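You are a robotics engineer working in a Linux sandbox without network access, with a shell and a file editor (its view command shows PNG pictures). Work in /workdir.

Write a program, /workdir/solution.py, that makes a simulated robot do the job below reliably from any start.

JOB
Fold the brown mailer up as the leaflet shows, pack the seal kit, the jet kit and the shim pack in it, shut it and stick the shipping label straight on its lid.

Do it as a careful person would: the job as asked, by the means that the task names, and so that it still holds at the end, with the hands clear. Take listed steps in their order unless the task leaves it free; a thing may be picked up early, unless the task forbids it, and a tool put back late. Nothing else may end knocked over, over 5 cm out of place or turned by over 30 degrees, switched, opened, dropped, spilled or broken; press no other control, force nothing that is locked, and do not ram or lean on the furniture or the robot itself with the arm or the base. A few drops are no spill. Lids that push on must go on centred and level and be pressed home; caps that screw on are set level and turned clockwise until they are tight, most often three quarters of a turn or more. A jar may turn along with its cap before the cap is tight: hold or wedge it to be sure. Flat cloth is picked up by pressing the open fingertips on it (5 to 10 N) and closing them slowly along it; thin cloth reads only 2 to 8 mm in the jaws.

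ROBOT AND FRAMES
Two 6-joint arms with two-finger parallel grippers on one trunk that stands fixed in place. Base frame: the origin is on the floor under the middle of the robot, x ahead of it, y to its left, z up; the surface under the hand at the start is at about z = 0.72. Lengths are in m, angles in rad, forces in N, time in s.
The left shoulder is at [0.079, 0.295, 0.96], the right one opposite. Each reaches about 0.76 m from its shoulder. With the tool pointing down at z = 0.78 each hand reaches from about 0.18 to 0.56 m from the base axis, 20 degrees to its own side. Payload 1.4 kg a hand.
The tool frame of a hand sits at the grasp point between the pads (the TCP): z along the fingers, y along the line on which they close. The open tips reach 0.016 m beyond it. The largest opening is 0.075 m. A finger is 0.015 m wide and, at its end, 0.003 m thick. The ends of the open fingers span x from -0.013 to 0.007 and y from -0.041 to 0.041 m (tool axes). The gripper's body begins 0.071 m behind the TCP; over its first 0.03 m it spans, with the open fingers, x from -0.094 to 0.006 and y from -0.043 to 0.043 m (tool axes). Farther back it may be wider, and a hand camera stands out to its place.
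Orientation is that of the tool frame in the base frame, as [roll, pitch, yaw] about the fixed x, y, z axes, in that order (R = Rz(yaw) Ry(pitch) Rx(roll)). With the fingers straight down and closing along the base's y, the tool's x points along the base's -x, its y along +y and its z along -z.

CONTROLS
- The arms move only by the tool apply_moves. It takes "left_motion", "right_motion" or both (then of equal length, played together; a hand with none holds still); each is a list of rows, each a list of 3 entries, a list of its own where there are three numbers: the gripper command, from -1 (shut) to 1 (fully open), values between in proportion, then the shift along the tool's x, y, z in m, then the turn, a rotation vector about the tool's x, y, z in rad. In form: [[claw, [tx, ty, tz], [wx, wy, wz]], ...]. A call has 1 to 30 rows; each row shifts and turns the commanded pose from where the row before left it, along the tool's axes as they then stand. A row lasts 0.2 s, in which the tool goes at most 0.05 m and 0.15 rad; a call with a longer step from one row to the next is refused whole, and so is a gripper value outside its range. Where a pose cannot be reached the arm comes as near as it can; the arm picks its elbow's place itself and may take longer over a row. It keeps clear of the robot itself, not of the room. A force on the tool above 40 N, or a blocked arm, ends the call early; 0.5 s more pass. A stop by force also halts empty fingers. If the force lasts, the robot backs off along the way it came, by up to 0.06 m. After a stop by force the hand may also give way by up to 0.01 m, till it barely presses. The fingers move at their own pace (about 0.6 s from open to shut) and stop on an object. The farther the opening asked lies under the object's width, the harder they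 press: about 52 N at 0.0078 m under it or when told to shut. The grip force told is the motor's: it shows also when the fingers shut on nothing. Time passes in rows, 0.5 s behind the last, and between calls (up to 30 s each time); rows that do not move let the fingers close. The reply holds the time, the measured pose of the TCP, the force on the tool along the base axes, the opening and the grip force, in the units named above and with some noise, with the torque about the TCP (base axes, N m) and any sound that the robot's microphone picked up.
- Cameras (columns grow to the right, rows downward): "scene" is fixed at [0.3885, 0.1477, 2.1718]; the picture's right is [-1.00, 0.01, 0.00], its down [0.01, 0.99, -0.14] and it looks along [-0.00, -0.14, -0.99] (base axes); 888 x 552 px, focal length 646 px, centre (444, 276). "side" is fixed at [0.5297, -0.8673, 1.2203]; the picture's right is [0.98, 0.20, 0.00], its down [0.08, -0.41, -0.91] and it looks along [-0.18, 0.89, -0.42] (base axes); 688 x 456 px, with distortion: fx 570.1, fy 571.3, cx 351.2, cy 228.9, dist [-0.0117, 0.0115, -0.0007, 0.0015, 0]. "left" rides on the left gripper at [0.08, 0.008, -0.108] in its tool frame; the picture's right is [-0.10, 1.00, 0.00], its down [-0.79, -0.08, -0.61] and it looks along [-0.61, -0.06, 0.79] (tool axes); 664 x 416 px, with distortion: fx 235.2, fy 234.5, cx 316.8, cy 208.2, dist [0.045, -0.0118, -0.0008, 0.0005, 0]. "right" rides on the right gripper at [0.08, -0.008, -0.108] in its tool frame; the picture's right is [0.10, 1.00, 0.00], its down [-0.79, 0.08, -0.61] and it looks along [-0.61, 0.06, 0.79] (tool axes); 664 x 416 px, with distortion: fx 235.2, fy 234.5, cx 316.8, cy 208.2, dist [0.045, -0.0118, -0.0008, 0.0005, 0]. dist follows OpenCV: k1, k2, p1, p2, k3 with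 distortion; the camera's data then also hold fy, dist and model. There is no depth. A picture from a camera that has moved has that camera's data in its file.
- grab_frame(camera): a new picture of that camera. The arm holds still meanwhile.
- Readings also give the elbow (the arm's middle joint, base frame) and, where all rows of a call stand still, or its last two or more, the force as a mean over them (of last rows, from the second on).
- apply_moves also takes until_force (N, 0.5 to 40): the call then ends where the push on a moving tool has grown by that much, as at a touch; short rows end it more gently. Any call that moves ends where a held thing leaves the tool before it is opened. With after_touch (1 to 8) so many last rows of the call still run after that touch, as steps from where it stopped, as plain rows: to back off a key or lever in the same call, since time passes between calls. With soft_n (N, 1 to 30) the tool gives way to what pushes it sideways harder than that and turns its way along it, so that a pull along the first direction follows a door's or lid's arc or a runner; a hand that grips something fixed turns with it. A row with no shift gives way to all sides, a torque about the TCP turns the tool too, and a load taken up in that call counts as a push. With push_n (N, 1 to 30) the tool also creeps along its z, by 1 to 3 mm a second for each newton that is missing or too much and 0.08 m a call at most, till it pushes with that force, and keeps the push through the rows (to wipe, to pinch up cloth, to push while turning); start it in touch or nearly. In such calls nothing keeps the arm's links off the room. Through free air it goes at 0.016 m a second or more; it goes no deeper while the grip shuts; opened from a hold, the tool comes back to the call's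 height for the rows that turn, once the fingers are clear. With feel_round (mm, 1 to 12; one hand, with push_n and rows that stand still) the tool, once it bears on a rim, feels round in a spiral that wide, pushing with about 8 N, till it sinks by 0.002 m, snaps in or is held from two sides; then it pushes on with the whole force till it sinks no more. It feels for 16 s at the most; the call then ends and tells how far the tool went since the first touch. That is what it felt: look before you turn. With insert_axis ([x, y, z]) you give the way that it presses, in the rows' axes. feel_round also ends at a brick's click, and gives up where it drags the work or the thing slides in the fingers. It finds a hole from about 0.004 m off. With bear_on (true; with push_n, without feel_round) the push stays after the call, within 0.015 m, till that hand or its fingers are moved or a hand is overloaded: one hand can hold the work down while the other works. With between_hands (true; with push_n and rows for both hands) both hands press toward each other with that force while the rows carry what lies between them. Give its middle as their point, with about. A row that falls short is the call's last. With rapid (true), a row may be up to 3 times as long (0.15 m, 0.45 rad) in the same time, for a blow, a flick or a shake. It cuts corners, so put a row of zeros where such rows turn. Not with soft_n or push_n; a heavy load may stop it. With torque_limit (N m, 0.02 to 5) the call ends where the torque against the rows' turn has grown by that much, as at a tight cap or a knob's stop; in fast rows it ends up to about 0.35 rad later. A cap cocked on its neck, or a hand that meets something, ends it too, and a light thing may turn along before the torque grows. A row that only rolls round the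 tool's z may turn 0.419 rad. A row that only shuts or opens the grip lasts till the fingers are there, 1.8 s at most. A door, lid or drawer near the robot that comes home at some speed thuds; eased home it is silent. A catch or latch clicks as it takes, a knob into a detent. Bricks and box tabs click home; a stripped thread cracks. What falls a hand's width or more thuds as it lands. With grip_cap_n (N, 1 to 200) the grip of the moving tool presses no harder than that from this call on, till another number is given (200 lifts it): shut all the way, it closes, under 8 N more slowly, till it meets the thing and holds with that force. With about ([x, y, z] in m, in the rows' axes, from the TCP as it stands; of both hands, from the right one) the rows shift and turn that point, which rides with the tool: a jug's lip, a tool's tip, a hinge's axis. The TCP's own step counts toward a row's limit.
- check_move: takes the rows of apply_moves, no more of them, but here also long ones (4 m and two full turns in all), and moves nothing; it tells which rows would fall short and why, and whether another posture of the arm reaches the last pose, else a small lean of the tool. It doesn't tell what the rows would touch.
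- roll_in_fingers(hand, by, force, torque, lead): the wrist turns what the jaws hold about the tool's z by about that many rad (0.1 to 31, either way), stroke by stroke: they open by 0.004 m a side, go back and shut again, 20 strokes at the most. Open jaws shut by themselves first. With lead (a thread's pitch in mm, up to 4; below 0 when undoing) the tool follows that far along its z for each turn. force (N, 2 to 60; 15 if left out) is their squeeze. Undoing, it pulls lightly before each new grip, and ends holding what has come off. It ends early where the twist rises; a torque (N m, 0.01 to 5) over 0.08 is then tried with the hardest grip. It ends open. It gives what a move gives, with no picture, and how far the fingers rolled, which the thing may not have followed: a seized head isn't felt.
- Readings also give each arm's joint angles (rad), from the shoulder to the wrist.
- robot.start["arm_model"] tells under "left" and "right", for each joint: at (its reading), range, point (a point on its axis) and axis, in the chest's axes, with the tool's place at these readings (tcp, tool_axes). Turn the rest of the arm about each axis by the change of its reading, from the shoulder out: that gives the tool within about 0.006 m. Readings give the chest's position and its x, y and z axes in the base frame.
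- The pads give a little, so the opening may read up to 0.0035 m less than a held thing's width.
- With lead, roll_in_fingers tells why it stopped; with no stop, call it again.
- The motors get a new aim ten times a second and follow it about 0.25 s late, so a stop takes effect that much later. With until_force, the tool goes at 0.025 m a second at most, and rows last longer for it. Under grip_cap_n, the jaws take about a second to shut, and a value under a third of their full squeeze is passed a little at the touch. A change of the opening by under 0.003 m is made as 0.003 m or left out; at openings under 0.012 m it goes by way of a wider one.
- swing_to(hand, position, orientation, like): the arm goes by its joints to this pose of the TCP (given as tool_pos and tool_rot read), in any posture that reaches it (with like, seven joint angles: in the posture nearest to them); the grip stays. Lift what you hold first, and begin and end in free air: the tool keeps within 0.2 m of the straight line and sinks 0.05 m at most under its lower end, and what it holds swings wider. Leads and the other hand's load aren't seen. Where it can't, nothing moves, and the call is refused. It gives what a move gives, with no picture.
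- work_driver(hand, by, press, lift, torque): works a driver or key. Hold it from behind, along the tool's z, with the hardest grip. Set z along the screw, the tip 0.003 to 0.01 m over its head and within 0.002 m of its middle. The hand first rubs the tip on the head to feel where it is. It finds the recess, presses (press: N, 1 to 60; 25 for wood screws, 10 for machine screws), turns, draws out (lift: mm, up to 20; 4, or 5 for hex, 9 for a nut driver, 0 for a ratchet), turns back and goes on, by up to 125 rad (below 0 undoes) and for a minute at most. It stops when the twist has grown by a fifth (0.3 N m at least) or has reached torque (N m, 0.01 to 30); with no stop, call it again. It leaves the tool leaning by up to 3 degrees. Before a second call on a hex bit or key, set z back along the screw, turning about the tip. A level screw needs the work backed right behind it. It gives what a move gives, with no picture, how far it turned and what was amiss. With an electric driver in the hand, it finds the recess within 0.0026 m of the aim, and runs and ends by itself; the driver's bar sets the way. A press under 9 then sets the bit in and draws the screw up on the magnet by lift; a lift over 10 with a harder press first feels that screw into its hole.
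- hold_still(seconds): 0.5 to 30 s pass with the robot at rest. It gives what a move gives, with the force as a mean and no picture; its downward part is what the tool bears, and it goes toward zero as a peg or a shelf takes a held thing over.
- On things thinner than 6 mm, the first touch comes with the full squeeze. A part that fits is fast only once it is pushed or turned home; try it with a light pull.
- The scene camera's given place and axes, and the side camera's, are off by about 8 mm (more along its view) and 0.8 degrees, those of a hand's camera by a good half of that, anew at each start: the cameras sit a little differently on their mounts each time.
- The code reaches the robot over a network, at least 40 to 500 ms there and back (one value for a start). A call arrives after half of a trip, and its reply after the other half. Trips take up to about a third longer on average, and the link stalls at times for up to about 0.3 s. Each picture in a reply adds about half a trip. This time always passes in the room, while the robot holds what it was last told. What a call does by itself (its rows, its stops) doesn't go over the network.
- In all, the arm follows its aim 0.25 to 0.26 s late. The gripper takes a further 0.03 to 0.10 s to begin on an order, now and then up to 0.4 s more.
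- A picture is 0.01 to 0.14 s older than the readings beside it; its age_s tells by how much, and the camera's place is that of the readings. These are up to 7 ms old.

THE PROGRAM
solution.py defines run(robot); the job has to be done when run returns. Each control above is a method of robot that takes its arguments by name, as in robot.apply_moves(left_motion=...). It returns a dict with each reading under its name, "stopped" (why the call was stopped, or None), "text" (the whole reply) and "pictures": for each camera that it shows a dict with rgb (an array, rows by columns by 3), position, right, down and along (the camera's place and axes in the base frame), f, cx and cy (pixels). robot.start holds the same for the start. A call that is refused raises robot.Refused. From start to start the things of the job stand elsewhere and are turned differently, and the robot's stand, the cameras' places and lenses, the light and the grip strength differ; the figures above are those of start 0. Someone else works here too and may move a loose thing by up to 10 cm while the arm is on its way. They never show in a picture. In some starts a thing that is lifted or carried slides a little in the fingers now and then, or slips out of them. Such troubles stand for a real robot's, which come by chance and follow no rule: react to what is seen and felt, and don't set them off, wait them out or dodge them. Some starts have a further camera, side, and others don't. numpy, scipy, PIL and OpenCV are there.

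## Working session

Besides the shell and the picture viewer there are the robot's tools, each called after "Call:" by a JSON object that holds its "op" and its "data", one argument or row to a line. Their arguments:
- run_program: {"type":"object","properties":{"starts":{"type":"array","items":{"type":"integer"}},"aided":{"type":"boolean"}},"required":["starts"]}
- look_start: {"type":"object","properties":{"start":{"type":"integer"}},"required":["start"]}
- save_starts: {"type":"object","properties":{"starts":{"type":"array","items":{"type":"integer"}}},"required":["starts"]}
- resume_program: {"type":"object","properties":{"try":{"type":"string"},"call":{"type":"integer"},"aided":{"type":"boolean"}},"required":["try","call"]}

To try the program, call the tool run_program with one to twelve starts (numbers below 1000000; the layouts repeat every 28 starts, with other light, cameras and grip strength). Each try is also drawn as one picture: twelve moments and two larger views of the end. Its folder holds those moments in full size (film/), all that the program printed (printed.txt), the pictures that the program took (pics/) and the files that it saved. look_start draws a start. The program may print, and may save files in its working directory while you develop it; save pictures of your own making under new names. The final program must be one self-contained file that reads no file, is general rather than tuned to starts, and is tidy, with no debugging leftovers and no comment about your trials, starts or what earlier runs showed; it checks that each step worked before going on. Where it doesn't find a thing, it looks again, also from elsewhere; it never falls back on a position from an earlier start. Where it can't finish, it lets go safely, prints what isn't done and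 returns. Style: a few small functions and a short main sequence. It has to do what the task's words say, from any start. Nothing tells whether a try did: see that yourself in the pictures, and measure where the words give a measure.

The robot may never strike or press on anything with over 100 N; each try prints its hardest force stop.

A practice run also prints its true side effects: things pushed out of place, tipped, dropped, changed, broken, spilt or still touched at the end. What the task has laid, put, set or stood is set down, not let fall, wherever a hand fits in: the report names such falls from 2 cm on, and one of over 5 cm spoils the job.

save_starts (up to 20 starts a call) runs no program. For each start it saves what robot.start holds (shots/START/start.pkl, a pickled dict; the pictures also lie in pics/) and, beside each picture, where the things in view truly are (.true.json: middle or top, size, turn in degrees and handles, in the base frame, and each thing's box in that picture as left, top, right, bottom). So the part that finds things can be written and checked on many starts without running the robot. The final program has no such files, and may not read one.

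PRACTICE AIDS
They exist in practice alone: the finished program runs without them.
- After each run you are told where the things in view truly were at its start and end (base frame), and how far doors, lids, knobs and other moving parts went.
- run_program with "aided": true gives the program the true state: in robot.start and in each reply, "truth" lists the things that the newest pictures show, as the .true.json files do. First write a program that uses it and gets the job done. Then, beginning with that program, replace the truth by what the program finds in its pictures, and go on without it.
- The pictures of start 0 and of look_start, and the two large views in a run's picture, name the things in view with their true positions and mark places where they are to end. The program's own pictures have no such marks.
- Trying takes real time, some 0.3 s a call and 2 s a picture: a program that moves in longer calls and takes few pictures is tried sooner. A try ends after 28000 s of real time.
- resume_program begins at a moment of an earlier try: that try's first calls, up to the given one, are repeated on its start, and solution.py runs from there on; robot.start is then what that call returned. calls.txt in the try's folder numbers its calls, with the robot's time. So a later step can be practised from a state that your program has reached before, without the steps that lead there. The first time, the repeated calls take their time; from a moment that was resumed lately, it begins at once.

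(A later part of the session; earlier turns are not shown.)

View /workdir/tmp/m0.png

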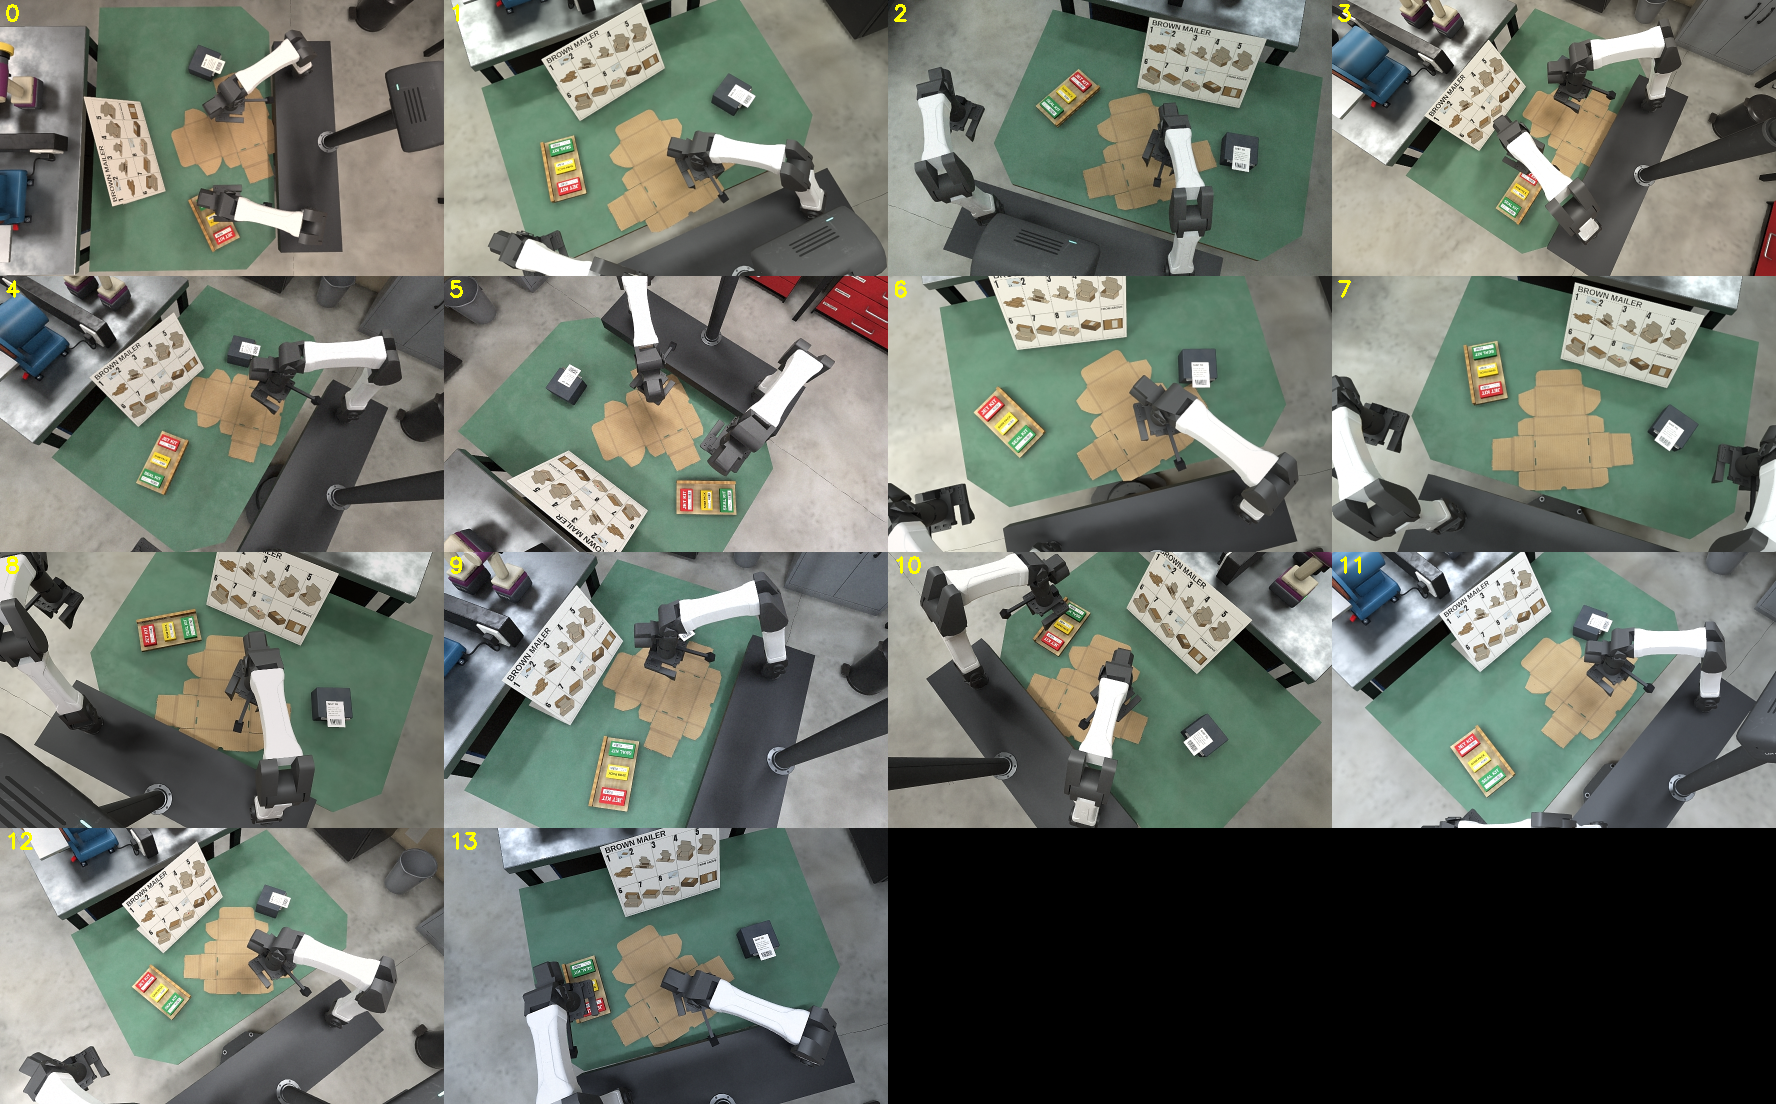

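View /workdir/tmp/m1.png

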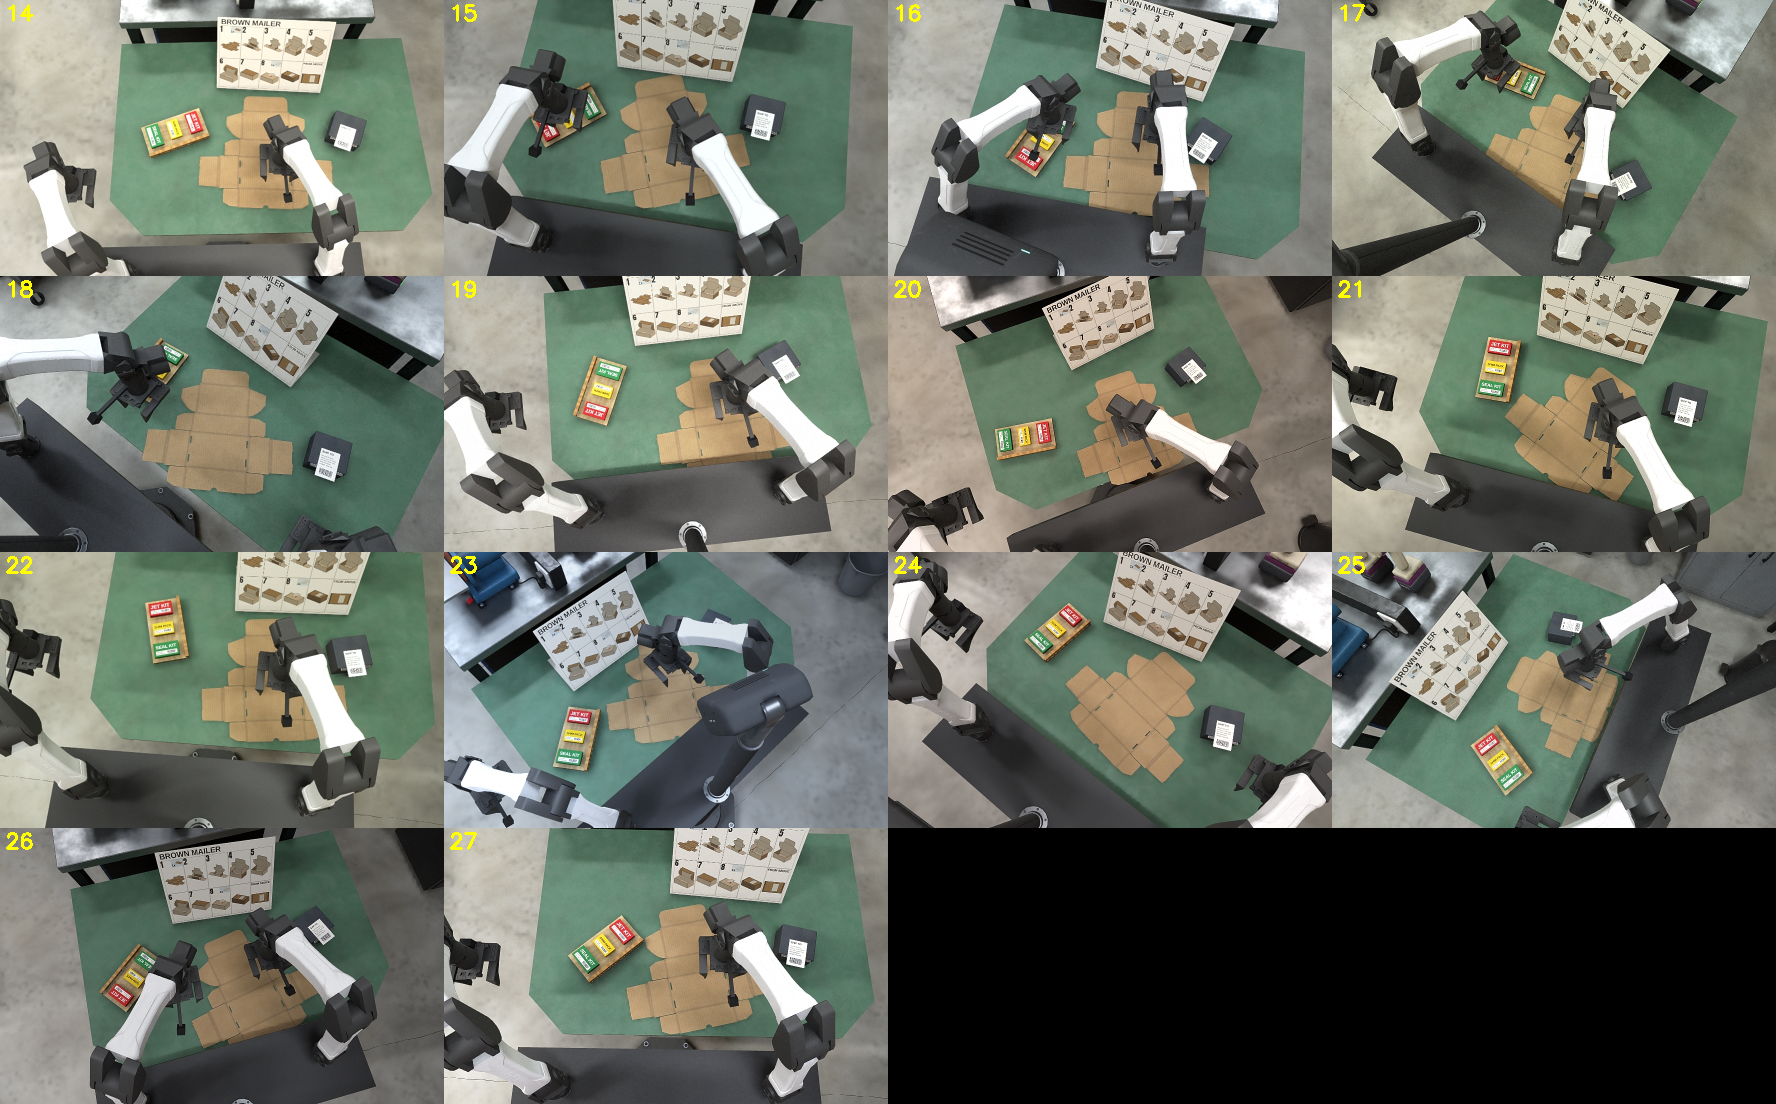

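```bash
cd /workdir; cat > tmp/util.py <<'E'
import cv2, numpy as np, json, glob, pickle
def truth(s):
    T={}
    for f in glob.glob(f'/workdir/shots/{s}/pics/*.true.json'):
        for t in json.load(open(f))['things']: T[t['name']]=t
    return T
def start(s): return pickle.load(open(f'/workdir/shots/{s}/start.pkl','rb'))
def project(p,P):
    P=np.asarray(P,float); d=P-np.asarray(p['position'])
    z=d@np.asarray(p['along']); x=d@np.asarray(p['right'])/z; y=d@np.asarray(p['down'])/z
    if 'dist' in p:
        k1,k2,p1,p2,k3=p['dist']; r=x*x+y*y; g=1+k1*r+k2*r*r+k3*r**3
        x,y=x*g+2*p1*x*y+p2*(r+2*x*x), y*g+p1*(r+2*y*y)+2*p2*x*y
    return np.stack([p['cx']+p['f']*x,p['cy']+p.get('fy',p['f'])*y],-1)
def ortho(p,o,ex,ey,us,vs):
    U,V=np.meshgrid(us,vs)
    P=np.asarray(o)+U[...,None]*np.asarray(ex)+V[...,None]*np.asarray(ey)
    m=project(p,P).astype(np.float32)
    return cv2.remap(p['rgb'],m[...,0],m[...,1],cv2.INTER_CUBIC)
E
cat > tmp/a.py <<'E'
import sys; sys.path.insert(0,'tmp')
from util import *
ims=[]
for s in (7,24):
    T=truth(s); d=start(s); m=T['brown mailer']; a=np.radians(m['yaw'])
    ex=np.array([np.cos(a),np.sin(a),0]); ey=np.array([-np.sin(a),np.cos(a),0])
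    im=ortho(d['pictures']['scene'],m['centre'],ex,ey,np.arange(-.28,.28,.0006),np.arange(.38,-.17,-.0006))
    ims.append(im[...,::-1])
    for n,t in T.items():
        if n.startswith('brown'):
            f=lambda p: np.round([(np.array(p)-m['centre'])@ex,(np.array(p)-m['centre'])@ey],4).tolist()
            print(s,n,f(t.get('centre',t.get('top'))), f(t['pivot']) if 'pivot' in t else '', [f(h) for h in t.get('handles',[])], t.get('shut_open'), t.get('size'))
        elif n in('label feeder','shipping label'): print(t)
cv2.imwrite('tmp/a.png',np.hstack(ims))
E
python3 tmp/a.py
```

```text
7 brown mailer [0.0, 0.0]  [] None [0.206, 0.123, 0.003]
7 brown mailer inside [0.0, 0.0032]  [] None [0.162, 0.096]
{'name': 'shipping label', 'centre': [0.517, -0.283, 0.795], 'size': [0.06, 0.09, 0.0], 'yaw': -112.0, 'tilt': 0, 'foot_top_z': [0.794, 0.796], 'box': [-36, 272, -6, 297]}
{'name': 'label feeder', 'centre': [0.552, -0.297, 0.757], 'size': [0.12, 0.118, 0.075], 'yaw': -112.0, 'tilt': 0, 'foot_top_z': [0.72, 0.795], 'box': [-36, 249, 46, 308]}
7 brown mailer right inner wall [0.2166, -0.0006] [0.1809, 0.0001] [[0.2432, -0.0002]] [90.0, 0.0] None
7 brown mailer right wall top [0.1777, 0.0001] [0.1746, 0.0002] [] [90.0, 0.0] None
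7 brown mailer left inner wall [-0.216, -0.0007] [-0.1809, -0.0001] [[-0.2435, -0.0008]] [90.0, 0.0] None
7 brown mailer right front ear [0.1278, -0.0958] [0.1005, -0.0981] [[0.1493, -0.0916]] [90.0, 0.0] None
7 brown mailer right outer wall [0.1395, -0.0004] [0.1034, -0.0007] [] [90.0, 0.0] None
7 brown mailer left wall top [-0.1777, -0.0001] [-0.1736, -0.0005] [] [90.0, 0.0] None
24 brown mailer [0.0, 0.0]  [] None [0.206, 0.123, 0.003]
24 brown mailer inside [0.0004, 0.0041]  [] None [0.162, 0.096]
{'name': 'shipping label', 'centre': [0.529, -0.328, 0.795], 'size': [0.06, 0.09, 0.0], 'yaw': -68.0, 'tilt': 0, 'foot_top_z': [0.794, 0.796]}
{'name': 'label feeder', 'centre': [0.564, -0.314, 0.757], 'size': [0.12, 0.118, 0.075], 'yaw': -68.0, 'tilt': 0, 'foot_top_z': [0.72, 0.795], 'box': [-36, 256, -12, 288]}
24 brown mailer right inner wall [0.2165, 0.0009] [0.181, 0.0013] [[0.2438, 0.0012]] [90.0, 0.0] None
24 brown mailer right wall top [0.1781, 0.0009] [0.1749, 0.0014] [] [90.0, 0.0] None
24 brown mailer right outer wall [0.1396, 0.0008] [0.1031, 0.0011] [] [90.0, 0.0] None
24 brown mailer right back ear [0.1275, 0.0961] [0.0998, 0.0988] [[0.1494, 0.0925]] [90.0, 0.0] None
24 brown mailer right lid wing [0.1181, 0.1939] [0.0911, 0.1916] [[0.1457, 0.2053]] [90.0, 0.0] None
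24 brown mailer right front ear [0.1285, -0.0951] [0.1005, -0.0975] [[0.15, -0.0906]] [90.0, 0.0] None
24 brown mailer left inner wall [-0.2155, -0.0007] [-0.1812, -0.0003] [[-0.243, -0.0]] [90.0, 0.0] None
```

View /workdir/tmp/a.png

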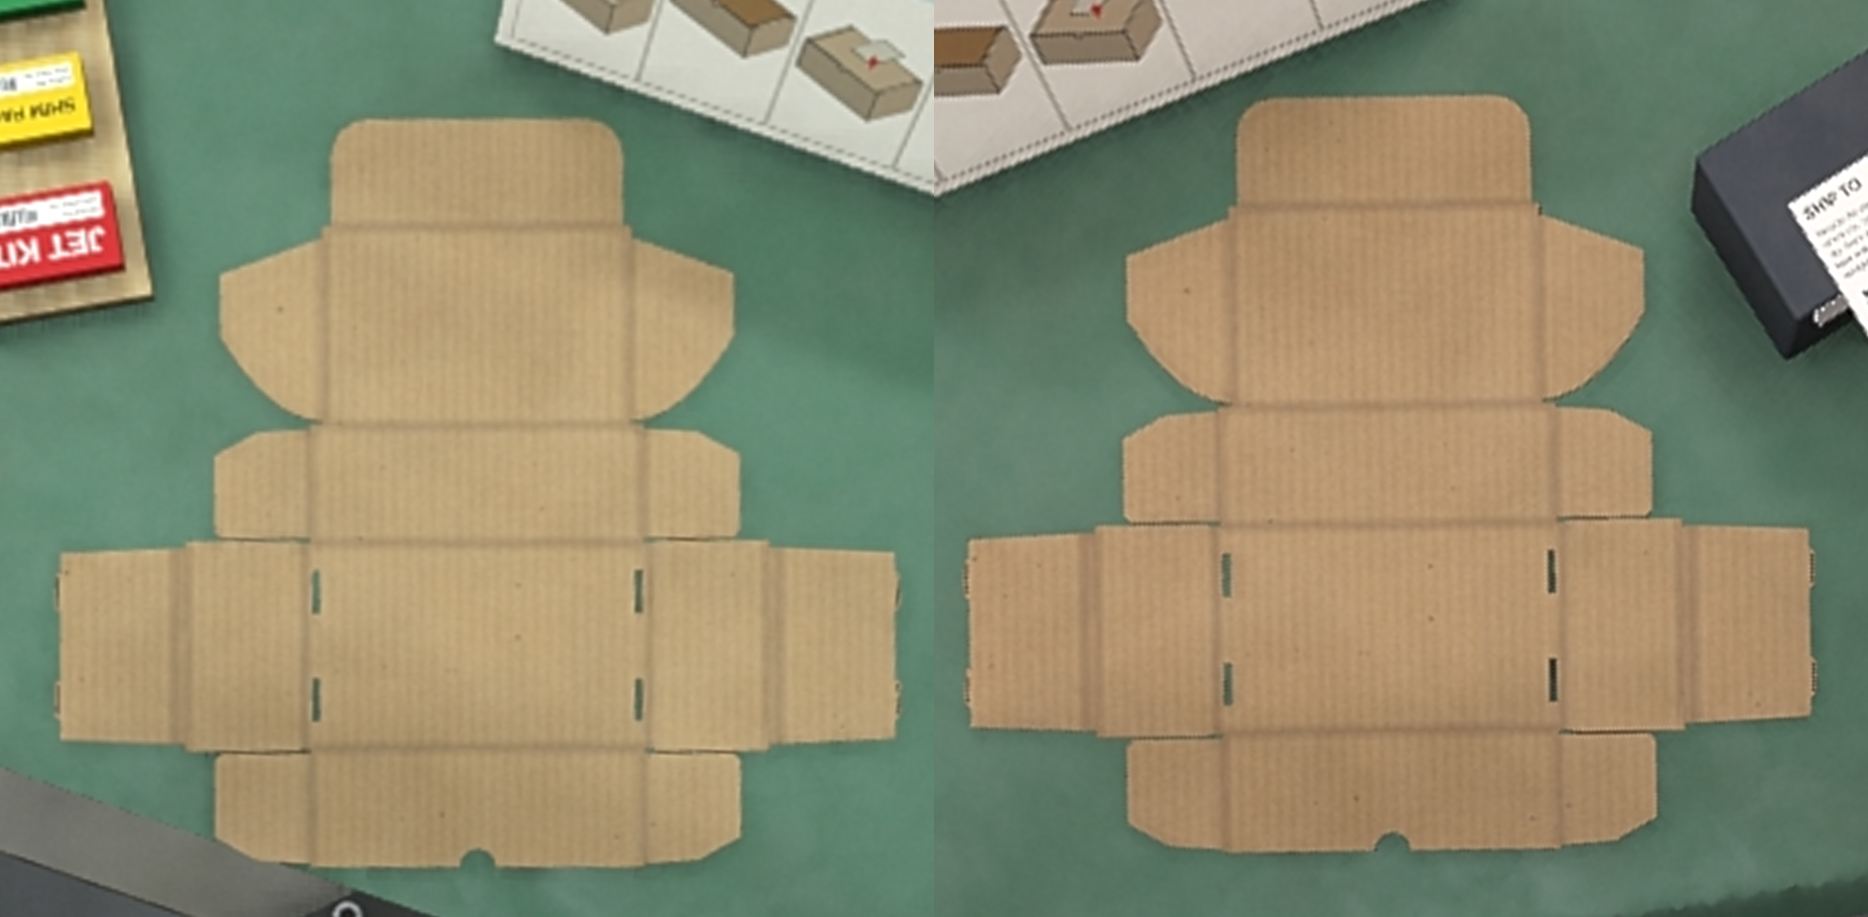

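```bash
cd /workdir; cat > tmp/a.py <<'E'
import sys; sys.path.insert(0,'tmp')
from util import *
from collections import defaultdict
A=defaultdict(list)
for s in range(28):
    T=truth(s); d=start(s); m=T['brown mailer']; a=np.radians(m['yaw'])
    ex=np.array([np.cos(a),np.sin(a),0]); ey=np.array([-np.sin(a),np.cos(a),0])
    for n,t in T.items():
        if n.startswith('brown') and 'pivot' in t:
            f=lambda p: [(np.array(p)-m['centre'])@ex,(np.array(p)-m['centre'])@ey]
            A[n].append(f(t['centre'])+f(t['pivot'])+(f(t['handles'][0]) if 'handles' in t else [0,0])+t['shut_open']+[np.array(t['axis'])@ex,np.array(t['axis'])@ey])
    print(s,d['left_tool_pos'],d['right_tool_pos'],d['left_tool_rot'],d['right_tool_rot'],d['chest position'], np.round(d['pictures']['scene']['position'],2),round(d['pictures']['scene']['f']), np.round(d['pictures']['side']['position'],2), d['pictures']['left']['f'],d['pictures']['left']['rgb'].shape,d['pictures']['scene']['rgb'].shape)
np.set_printoptions(linewidth=200,suppress=True)
for n,v in A.items(): print(n,len(v),np.round(np.mean(v,0),4))
E
python3 tmp/a.py
cat > tmp/a.py <<'E'
import sys; sys.path.insert(0,'tmp')
from util import *
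ims=[]
for s in range(28):
    im=cv2.imread(f'shots/{s}/pics/000_side.png')
    im=cv2.resize(im,(344,228),interpolation=cv2.INTER_AREA)
    cv2.putText(im,str(s),(5,20),0,0.7,(0,255,255),2)
    ims.append(im)
while len(ims)%5: ims.append(ims[0]*0)
cv2.imwrite(f'tmp/a.png',np.vstack([np.hstack(ims[i:i+5]) for i in range(0,len(ims),5)]))
E
python3 tmp/a.py
```

```text
0 [0.3248, 0.2271, 0.9683] [0.3138, -0.1117, 0.9854] [3.14, 0.007, -3.14] [3.138, -0.005, -3.138] [0.0001, 0.0, 0.96] [0.39 0.15 2.17] 646 [ 0.53 -0.87  1.22] 235.2 (416, 664, 3) (552, 888, 3)
1 [0.1999, 0.5207, 0.9749] [0.2722, -0.0033, 0.9352] [3.126, -0.002, 3.142] [3.138, -0.004, -3.138] [-0.0001, -0.0001, 0.96] [0.05 0.21 2.13] 758 [ 0.36 -0.82  1.23] 235.2 (416, 664, 3) (552, 888, 3)
2 [0.2647, 0.4635, 1.0053] [0.3623, -0.1572, 0.9354] [3.126, 0.002, -3.138] [3.135, 0.0, 3.141] [-0.0, 0.0, 0.9599] [-0.01 -0.12  2.12] 758 [ 0.38 -0.93  1.16] 235.2 (416, 664, 3) (552, 888, 3)
3 [0.3502, 0.1832, 0.9562] [0.3148, -0.1055, 0.9835] [-3.138, 0.0, -3.141] [-3.135, -0.014, -3.14] [-0.0, 0.0, 0.9598] [0.2  0.27 1.73] 418 [ 0.12 -0.78  1.15] 235.2 (416, 664, 3) (552, 888, 3)
4 [0.344, 0.5018, 0.9373] [0.3002, -0.1456, 0.9893] [3.128, -0.003, -3.138] [3.14, -0.005, 3.142] [0.0, -0.0, 0.96] [0.28 0.27 1.79] 495 [ 0.16 -0.81  1.2 ] 235.2 (416, 664, 3) (552, 888, 3)
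5 [0.3213, 0.2759, 1.026] [0.2694, -0.0377, 0.9358] [-3.14, -0.021, 3.141] [3.14, -0.005, -3.14] [-0.0001, 0.0001, 0.96] [0.54 0.18 1.81] 506 [ 0.23 -0.9   1.07] 235.2 (416, 664, 3) (552, 888, 3)
6 [0.2242, 0.5064, 0.9745] [0.324, -0.0815, 0.9561] [3.123, -0.006, -3.14] [-3.14, 0.002, -3.138] [-0.0, 0.0, 0.96] [0.3  0.07 1.81] 590 [ 0.13 -0.78  1.04] 235.2 (416, 664, 3) (552, 888, 3)
7 [0.2013, 0.5197, 1.0064] [0.3827, -0.4301, 0.9343] [3.124, -0.003, -3.14] [-3.128, -0.002, 3.14] [0.0, -0.0, 0.96] [0.2  0.03 1.87] 643 [-0.11  1.22  1.29] 235.2 (416, 664, 3) (552, 888, 3)
8 [0.3029, 0.5546, 0.9368] [0.3116, -0.1176, 0.9746] [3.124, -0.003, -3.14] [3.14, -0.007, -3.138] [-0.0, -0.0001, 0.9599] [ 0.12 -0.14  1.8 ] 587 [0.99 0.68 1.26] 235.2 (416, 664, 3) (552, 888, 3)
9 [0.2722, 0.4476, 1.0064] [0.3662, -0.1473, 0.9354] [3.138, 0.009, -3.138] [-3.141, -0.003, 3.14] [-0.0, -0.0, 0.9599] [0.25 0.28 1.76] 553 [ 0.19 -0.81  1.25] 235.2 (416, 664, 3) (552, 888, 3)
10 [0.3609, 0.3019, 0.9353] [0.3215, -0.088, 0.9356] [3.136, -0.002, 3.133] [3.135, -0.002, -3.14] [0.0, -0.0, 0.9601] [ 0.24 -0.22  1.77] 539 [0.97 0.62 1.19] 235.2 (416, 664, 3) (552, 888, 3)
11 [0.2993, 0.5574, 0.9376] [0.3173, -0.1009, 0.9787] [3.126, 0.0, -3.138] [3.141, -0.007, -3.138] [0.0001, 0.0, 0.96] [0.14 0.41 2.11] 736 [ 0.32 -0.81  1.22] 235.2 (416, 664, 3) (552, 888, 3)
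12 [0.3483, 0.5038, 0.9369] [0.2865, -0.1718, 0.9889] [3.126, 0.004, -3.137] [3.138, -0.002, 3.14] [-0.0001, -0.0001, 0.96] [0.19 0.12 1.84] 506 [ 0.22 -0.93  1.24] 235.2 (416, 664, 3) (552, 888, 3)
13 [0.3368, 0.3429, 0.9565] [0.2725, -0.0003, 0.9353] [3.138, -0.003, 3.135] [3.14, -0.003, -3.138] [0.0001, -0.0001, 0.9599] [0.27 0.09 1.78] 532 [ 0.1  -0.79  1.06] 235.2 (416, 664, 3) (552, 888, 3)
14 [0.2759, 0.445, 0.9899] [0.3574, -0.167, 0.9357] [3.129, -0.007, -3.141] [3.136, -0.002, -3.14] [0.0001, 0.0002, 0.96] [0.08 0.   2.14] 758 [ 0.05 -0.82  1.21] 235.2 (416, 664, 3) (552, 888, 3)
15 [0.3798, 0.2761, 0.9357] [0.3238, -0.0828, 0.9354] [3.136, -0.023, -3.14] [-3.138, 0.002, -3.138] [0.0002, -0.0001, 0.9601] [ 0.23 -0.05  1.75] 608 [ 0.08 -0.7   1.2 ] 235.2 (416, 664, 3) (552, 888, 3)
16 [0.3262, 0.0683, 0.9366] [0.3235, -0.2275, 1.0195] [-3.135, 0.0, 3.138] [3.135, 0.002, 3.141] [-0.0, -0.0, 0.9601] [ 0.03 -0.16  2.03] 758 [0.08 0.64 1.11] 235.2 (416, 664, 3) (552, 888, 3)
17 [0.3673, 0.2228, 0.9356] [0.3722, -0.1341, 0.9353] [-3.141, 0.014, 3.142] [-3.138, 0.002, -3.138] [-0.0001, -0.0, 0.96] [ 0.17 -0.16  1.76] 507 [ 0.93 -0.67  1.03] 235.2 (416, 664, 3) (552, 888, 3)
18 [0.3211, 0.087, 0.9365] [0.2552, -0.4688, 0.9935] [-3.136, -0.003, 3.136] [-3.122, 0.003, 3.14] [-0.0001, -0.0001, 0.9599] [ 0.2  -0.3   1.72] 593 [0.25 0.72 1.16] 235.2 (416, 664, 3) (552, 888, 3)
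19 [0.3385, 0.5171, 0.9364] [0.2981, -0.1515, 0.9735] [3.126, 0.003, -3.138] [3.136, 0.0, 3.14] [-0.0001, 0.0001, 0.9601] [0.2  0.05 1.84] 601 [ 0.22 -0.88  1.1 ] 235.2 (416, 664, 3) (552, 888, 3)
20 [0.2561, 0.4673, 0.9947] [0.3151, -0.1085, 0.9356] [3.122, 0.002, -3.14] [3.14, -0.005, -3.14] [-0.0, -0.0002, 0.9601] [0.26 0.01 1.84] 535 [ 0.42 -0.89  1.24] 235.2 (416, 664, 3) (552, 888, 3)
21 [0.2668, 0.5838, 0.94] [0.3228, -0.083, 0.9354] [3.124, -0.007, -3.138] [3.136, -0.004, -3.14] [0.0001, 0.0002, 0.96] [0.22 0.02 1.84] 603 [-0.03  1.33  1.1 ] 235.2 (416, 664, 3) (552, 888, 3)
22 [0.3612, 0.4848, 0.9337] [0.347, -0.1862, 0.9618] [3.124, 0.005, -3.14] [3.138, -0.007, -3.14] [-0.0, -0.0001, 0.9601] [ 0.16 -0.05  1.82] 637 [ 0.1  -0.89  1.11] 235.2 (416, 664, 3) (552, 888, 3)
23 [0.3403, 0.5087, 0.9362] [0.3037, -0.1382, 0.9783] [3.126, 0.002, -3.138] [3.14, -0.005, 3.141] [0.0, -0.0001, 0.9598] [-0.1   0.27  2.12] 758 [ 0.11 -0.9   1.25] 235.2 (416, 664, 3) (552, 888, 3)
24 [0.2159, 0.5109, 0.9744] [0.3732, -0.4488, 0.9293] [3.128, 0.002, -3.14] [-3.13, -0.005, 3.14] [0.0, 0.0, 0.9601] [ 0.18 -0.11  1.82] 607 [-0.04 -0.79  1.07] 235.2 (416, 664, 3) (552, 888, 3)
25 [0.1951, 0.5226, 0.9774] [0.2723, 0.0068, 0.9353] [3.128, -0.001, -3.14] [3.138, -0.003, -3.137] [0.0002, 0.0001, 0.96] [0.27 0.36 1.74] 503 [0.33 0.98 1.08] 235.2 (416, 664, 3) (552, 888, 3)
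26 [0.3216, 0.0876, 0.9365] [0.3454, -0.1914, 0.9357] [-3.136, 0.0, 3.138] [3.135, -0.002, 3.141] [-0.0001, 0.0, 0.96] [0.19 0.01 1.82] 558 [0.33 0.86 1.05] 235.2 (416, 664, 3) (552, 888, 3)
27 [0.3351, 0.5208, 0.937] [0.3674, -0.1438, 0.9352] [3.124, 0.002, -3.14] [3.138, -0.005, -3.142] [-0.0001, -0.0002, 0.96] [0.16 0.01 1.81] 632 [ 0.01 -0.79  1.14] 235.2 (416, 664, 3) (552, 888, 3)
brown mailer back wall 26 [ 0.0001  0.0972  0.0002  0.0616  0.      0.     90.      0.      0.9993 -0.0002]
brown mailer right outer wall 27 [ 0.1391  0.0002  0.1035  0.0001  0.      0.     90.      0.      0.0006 -0.9997]
brown mailer front wall 24 [ 0.0001 -0.0967  0.0001 -0.0615  0.      0.     90.      0.     -0.9996  0.0007]
brown mailer left inner wall 12 [-0.2161  0.0001 -0.181   0.0001 -0.2433  0.0002 90.      0.     -0.0002  1.0002]
brown mailer right back ear 22 [ 0.1275  0.0958  0.1     0.0978  0.1494  0.0918 90.      0.      0.0002 -0.9996]
brown mailer left back ear 21 [-0.1276  0.0956 -0.0999  0.0977 -0.1495  0.0916 90.      0.     -0.      0.9996]
brown mailer right front ear 22 [ 0.1277 -0.0957  0.1    -0.0978  0.1495 -0.0918 90.      0.     -0.0005 -1.0001]
brown mailer right wall top 21 [ 0.178   0.0002  0.1744  0.0002  0.      0.     90.      0.     -0.     -0.9996]
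brown mailer left wall top 20 [-0.1778 -0.0001 -0.1743  0.      0.      0.     90.      0.      0.0005  0.9997]
brown mailer right inner wall 11 [ 0.2162 -0.0001  0.1812  0.      0.2435  0.     90.      0.      0.0009 -0.9995]
brown mailer left front ear 19 [-0.1276 -0.0956 -0.0999 -0.0976 -0.1493 -0.0917 90.      0.      0.0008  0.9994]
brown mailer left outer wall 20 [-0.1389 -0.0001 -0.1034 -0.0001  0.      0.     90.      0.     -0.0002  0.9992]
brown mailer lid 8 [-0.0003  0.1923 -0.0001  0.1326  0.      0.     90.      0.      0.9988  0.0024]
brown mailer right lid wing 7 [ 0.1179  0.1931  0.0911  0.1912  0.1453  0.2053 90.      0.      0.0045 -0.999 ]
brown mailer left lid wing 5 [-0.1187  0.1925 -0.0921  0.1908 -0.146   0.2045 90.      0.     -0.0009  0.9975]
```

View /workdir/tmp/a.png

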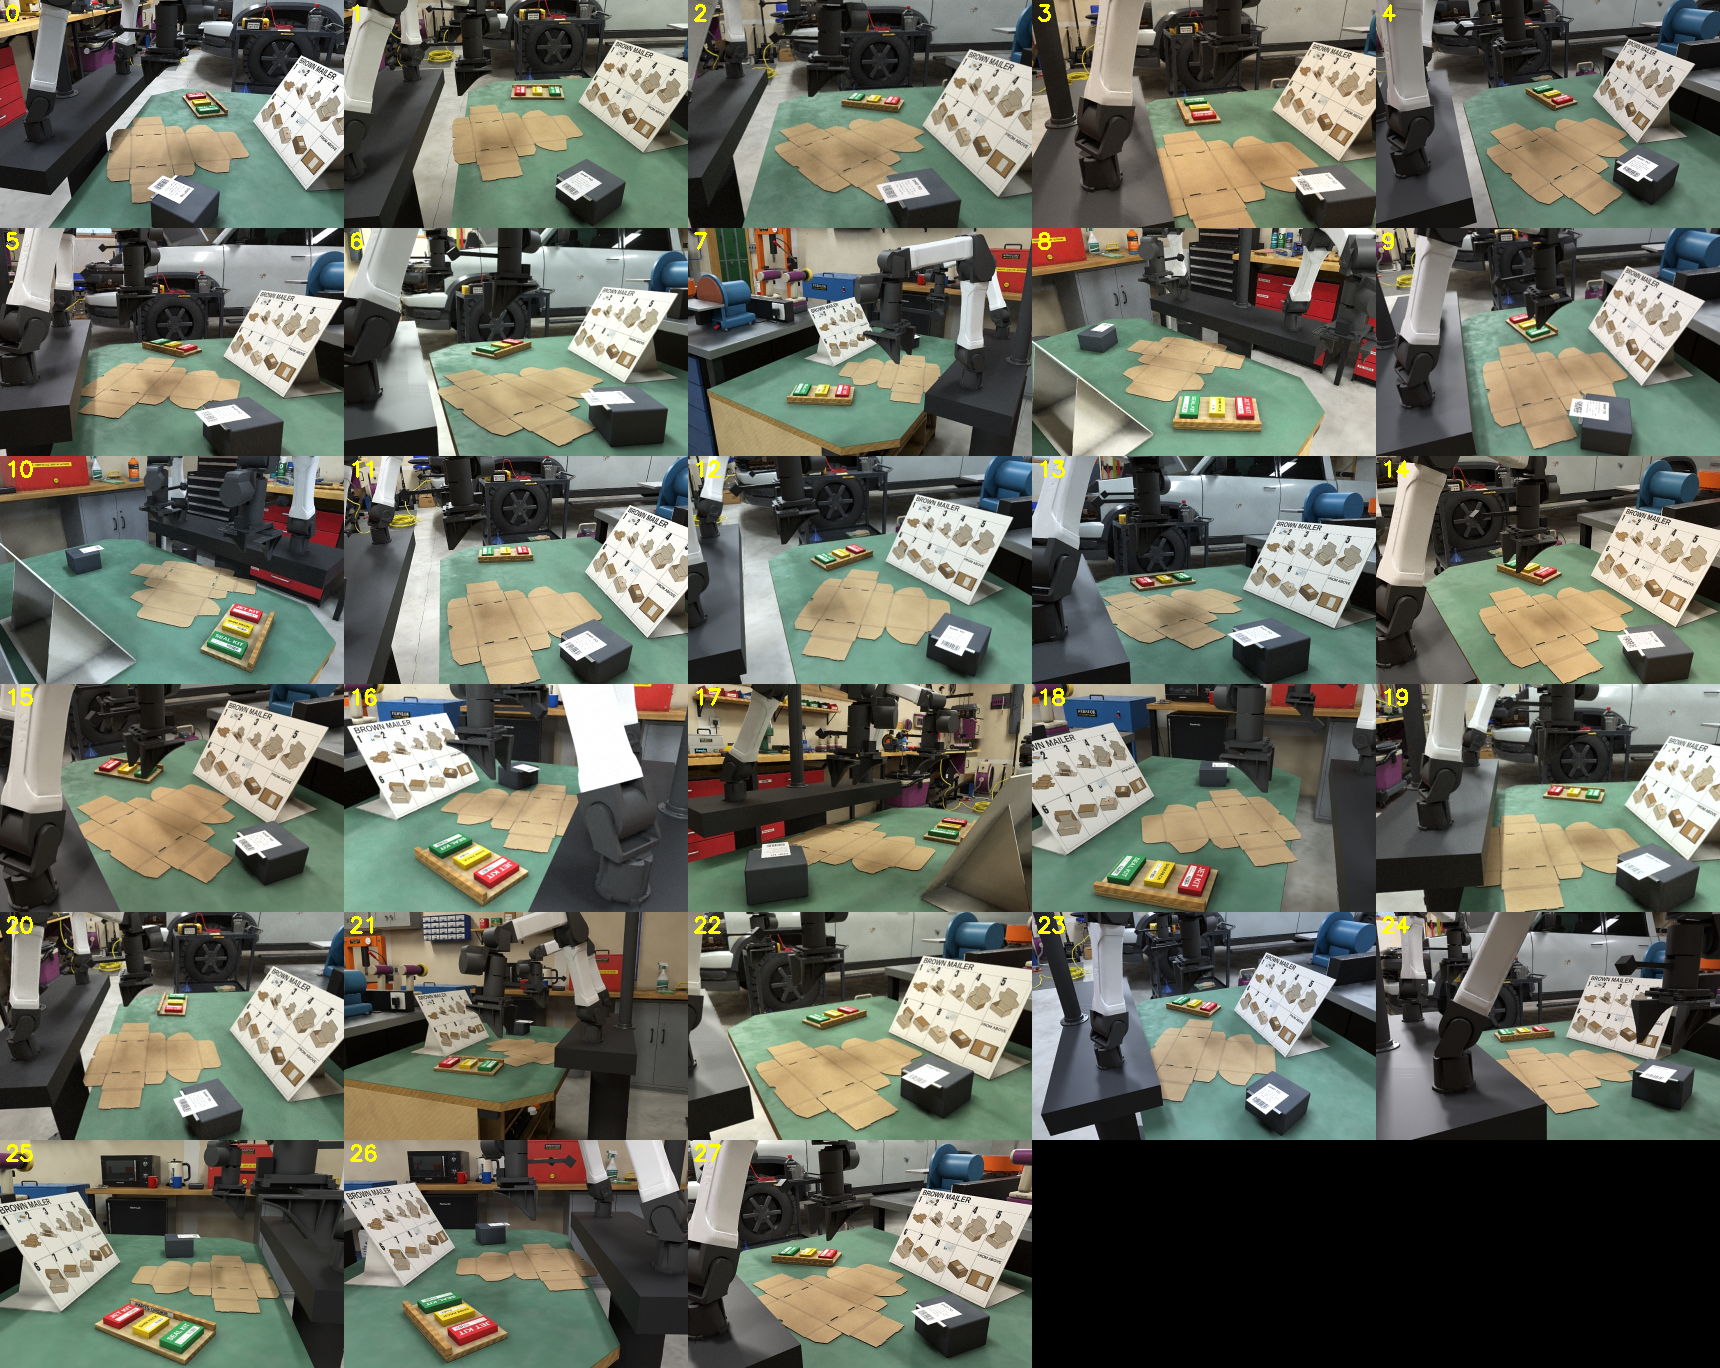

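```bash
cd /workdir; cat > solution.py <<'E'
import numpy as np, cv2, pickle
from scipy.spatial.transform import Rotation as Rot
def pose(r,h): return np.array(r[h+'_tool_pos']), Rot.from_euler('xyz',r[h+'_tool_rot']).as_matrix()
def rows(p,R,p1,R1,g,step=0.04,ast=0.13):
    w=Rot.from_matrix(R.T@R1).as_rotvec()
    n=int(max(1,np.ceil(np.linalg.norm(p1-p)/step),np.ceil(np.linalg.norm(w)/ast)))
    out=[]
    for i in range(n):
        Ri=R@Rot.from_rotvec(w*i/n).as_matrix()
        out.append([g,(Ri.T@(p1-p)/n).tolist(),(w/n).tolist()])
    return out
DOWN=np.diag([-1.,1,-1])
def run(robot):
    r=robot.start
    cmd={h:pose(r,h) for h in('left','right')}
    def go(h,p,R,g=1):
        nonlocal r
        p=np.array(p,float)
        r=robot.apply_moves(**{h+'_motion':rows(*cmd[h],p,R,g)})
        cmd[h]=(p,R)
        q,Q=pose(r,h)
        print(h,p,np.round(q-p,4),np.round(Rot.from_matrix(Q@R.T).as_rotvec(),3),r[h+'_force'],r['stopped'],list(r['pictures']),r['time_s'])
    def pit(a,y=0): return Rot.from_euler('z',y).as_matrix()@Rot.from_euler('y',-a).as_matrix()@DOWN
    print([k for k in dir(robot) if not k.startswith('_')])
    go('right',[.40,-.16,.97],pit(0))
    print(r['text']); print(r.keys()); print(r.get('truth'))
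    go('right',[.55,-.16,.97],pit(0.1))
    robot.grab_frame(camera='right')
    go('right',[.64,-.16,.93],pit(0.1))
    robot.grab_frame(camera='right')
    for y in (-.28,-.16,-.04):
        go('right',[.70,y,.95],pit(0.1)); robot.grab_frame(camera='right')
        go('right',[.67,y,.87],pit(0.1)); robot.grab_frame(camera='right')
    go('right',[.55,-.16,.97],pit(0.1))
    go('right',[.35,-.3,.85],pit(0))
    x=robot.grab_frame(camera='side'); print(x.keys())
    print(robot.check_move(right_motion=[[1,[0,0,.05],[0,0,0]],[1,[-.7,0,0],[0,0,0]]]))
E
```

```text
(no output)
```

Call:
{"op": "run_program", "data": {
  "starts": [14],
  "aided": true
}}

```text
start 14: the program ran to its end; ended at 19 s after 21 calls; force stops 0; side effects: none; picture: runs/003_start14/film.png
truly, at the start (base frame, m): brown mailer middle [0.429, -0.155, 0.721], turned -93.0 degrees; seal kit middle [0.581, 0.268, 0.74], turned -161.0 degrees; brown mailer inside top [0.433, -0.156, 0.723], turned -93.0 degrees; jet kit middle [0.633, 0.117, 0.74], turned -161.0 degrees; shim pack middle [0.607, 0.192, 0.74], turned -161.0 degrees; shipping label middle [0.54, -0.449, 0.795], turned -112.0 degrees; brown mailer front wall middle [0.333, -0.15, 0.721], turned to 0.0 degrees (shut 90.0, open 0.0); brown mailer right front ear middle [0.327, -0.278, 0.721], turned to -0.0 degrees (shut 90.0, open 0.0); brown mailer right outer wall middle [0.421, -0.294, 0.721], turned to 0.0 degrees (shut 90.0, open 0.0); brown mailer left front ear middle [0.341, -0.023, 0.721], turned to -0.0 degrees (shut 90.0, open 0.0); brown mailer back wall middle [0.526, -0.161, 0.721], turned to -0.0 degrees (shut 90.0, open 0.0); brown mailer left outer wall middle [0.437, -0.017,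 0.721], turned to 0.0 degrees (shut 90.0, open 0.0); brown mailer right wall top middle [0.419, -0.333, 0.721], turned to 0.0 degrees (shut 90.0, open 0.0); brown mailer right back ear middle [0.518, -0.288, 0.721], turned to 0.0 degrees (shut 90.0, open 0.0); brown mailer left wall top middle [0.439, 0.022, 0.721], turned to 0.0 degrees (shut 90.0, open 0.0); brown mailer right inner wall middle [0.417, -0.371, 0.721], turned to 0.0 degrees (shut 90.0, open 0.0)
truly, at the end (base frame, m): brown mailer middle [0.429, -0.155, 0.721], turned -93.0 degrees; seal kit middle [0.581, 0.268, 0.74], turned -161.0 degrees; brown mailer inside top [0.433, -0.156, 0.723], turned -93.0 degrees; jet kit middle [0.633, 0.117, 0.74], turned -161.0 degrees; shim pack middle [0.607, 0.192, 0.74], turned -161.0 degrees; shipping label middle [0.54, -0.449, 0.795], turned -112.0 degrees; brown mailer right front ear middle [0.327, -0.278, 0.721], turned to -0.0 degrees (shut 90.0, open 0.0); brown mailer front wall middle [0.333, -0.15, 0.721], turned to 0.0 degrees (shut 90.0, open 0.0); brown mailer right outer wall middle [0.421, -0.294, 0.721], turned to 0.0 degrees (shut 90.0, open 0.0); brown mailer left front ear middle [0.341, -0.023, 0.721], turned to -0.0 degrees (shut 90.0, open 0.0); brown mailer right wall top middle [0.419, -0.333, 0.721], turned to 0.0 degrees (shut 90.0, open 0.0); brown mailer right inner wall middle [0.417, -0.371, 0.721], turned to 0.0 degrees (shut 90.0, open 0.0); brown mailer left outer wall middle [0.437, -0.017, 0.721], turned to 0.0 degrees (shut 90.0, open 0.0); brown mailer right back ear middle [0.518, -0.288, 0.721], turned to 0.0 degrees (shut 90.0, open 0.0); brown mailer back wall middle [0.526, -0.161, 0.721], turned to -0.0 degrees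 (shut 90.0, open 0.0); brown mailer left wall top middle [0.439, 0.022, 0.721], turned to 0.0 degrees (shut 90.0, open 0.0)
truly, parts that move: brown mailer front wall turns from 90 (shut) to 0 (open) degrees: 0 at the start, 0 to 0 on the way, 0 at the end; brown mailer right front ear turns from 90 (shut) to 0 (open) degrees: -0 at the start, -0 to -0 on the way, -0 at the end; brown mailer right outer wall turns from 90 (shut) to 0 (open) degrees: 0 at the start, 0 to 0 on the way, 0 at the end; brown mailer left front ear turns from 90 (shut) to 0 (open) degrees: -0 at the start, -0 to -0 on the way, -0 at the end; brown mailer back wall turns from 90 (shut) to 0 (open) degrees: -0 at the start, -0 to -0 on the way, -0 at the end; brown mailer left outer wall turns from 90 (shut) to 0 (open) degrees: 0 at the start, 0 to 0 on the way, 0 at the end; brown mailer right wall top turns from 90 (shut) to 0 (open) degrees: 0 at the start, 0 to 0 on the way, 0 at the end; brown mailer right back ear turns from 90 (shut) to 0 (open) degrees: 0 at the start, 0 to 0 on the way, 0 at the end
: -93.0}, {'name': 'jet kit', 'centre': [0.633, 0.117, 0.74], 'size': [0.085, 0.05, 0.016], 'yaw': -161.0, 'tilt': 0, 'foot_top_z': [0.732, 0.748]}, {'name': 'shim pack', 'centre': [0.607, 0.192, 0.74], 'size': [0.075, 0.045, 0.016], 'yaw': -161.0, 'tilt': 0, 'foot_top_z': [0.732, 0.748]}, {'name': 'shipping label', 'centre': [0.54, -0.449, 0.795], 'size': [0.06, 0.09, 0.0], 'yaw': -112.0, 'tilt': 0, 'foot_top_z': [0.794, 0.796]}, {'name': 'brown mailer right front ear', 'centre': [0.327, -0.278, 0.721], 'handles': [[0.329, -0.3, 0.721]], 'moves': 'turns', 'axis': [-1.0, 0.06, 0.0], 'pivot': [0.326, -0.25, 0.721], 'now': -0.0, 'shut_open': [90.0, 0.0]}, {'name': 'brown mailer front wall',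 'centre': [0.333, -0.15, 0.721], 'moves': 'turns', 'axis': [0.06, 1.0, 0.0], 'pivot': [0.368, -0.152, 0.721], 'now': 0.0, 'shut_open': [90.0, 0.0]}, {'name': 'brown mailer right outer wall', 'centre': [0.421, -0.294, 0.721], 'moves': 'turns', 'axis': [-1.0, 0.06, 0.0], 'pivot': [0.423, -0.259, 0.721], 'now': 0.0, 'shut_open': [90.0, 0.0]}, {'name': 'brown mailer left front ear', 'centre': [0.341, -0.023, 0.721], 'handles': [[0.346, -0.001, 0.721]], 'moves': 'turns', 'axis': [1.0, -0.06, 0.0], 'pivot': [0.337, -0.05, 0.721], 'now': -0.0, 'shut_open': [90.0, 0.0]}, {'name': 'brown mailer right wall top', 'centre': [0.419, -0.333, 0.721], 'moves': 'turns', 'axis': [-1.0, 0.06, 0.0], 'pivot': [0.42, -0.329, 0.721], 'now': 0.0, 'shut_open': [90.0, 0.0]}, {'name': 'brown mailer right inner wall', 'centre': [0.417, -0.371, 0.721], 'handles': [[0.416, -0.398, 0.721]], 'moves': 'turns', 'axis': [-1.0, 0.06, 0.0], 'pivot': [0.419, -0.336, 0.721], 'now': 0.0, 'shut_open': [90.0, 0.0]}, {'name': 'brown mailer left outer wall', 'centre': [0.437, -0.017, 0.721], 'moves': 'turns', 'axis': [1.0, -0.06, 0.0], 'pivot': [0.435, -0.052, 0.721], 'now': 0.0, 'shut_open': [90.0, 0.0]}, {'name': 'brown mailer right back ear', 'centre': [0.518, -0.288, 0.721], 'handles': [[0.512, -0.31, 0.721]], 'moves': 'turns', 'axis': [-1.0, 0.06, 0.0], 'pivot': [0.521, -0.261, 0.721], 'now': 0.0, 'shut_open': [90.0, 0.0]}, {'name': 'brown mailer back wall', 'centre': [0.526, -0.161, 0.721], 'moves': 'turns', 'axis': [-0.06, -1.0, 0.0], 'pivot': [0.491, -0.159, 0.721], 'now': -0.0, 'shut_open': [90.0, 0.0]}, {'name': 'brown mailer left wall top', 'centre': [0.439, 0.022, 0.721], 'moves': 'turns', 'axis': [1.0, -0.06, 0.0], 'pivot': [0.439, 0.019, 0.721], 'now': 0.0, 'shut_open': [90.0, 0.0]}], 'pictures': {}}
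```

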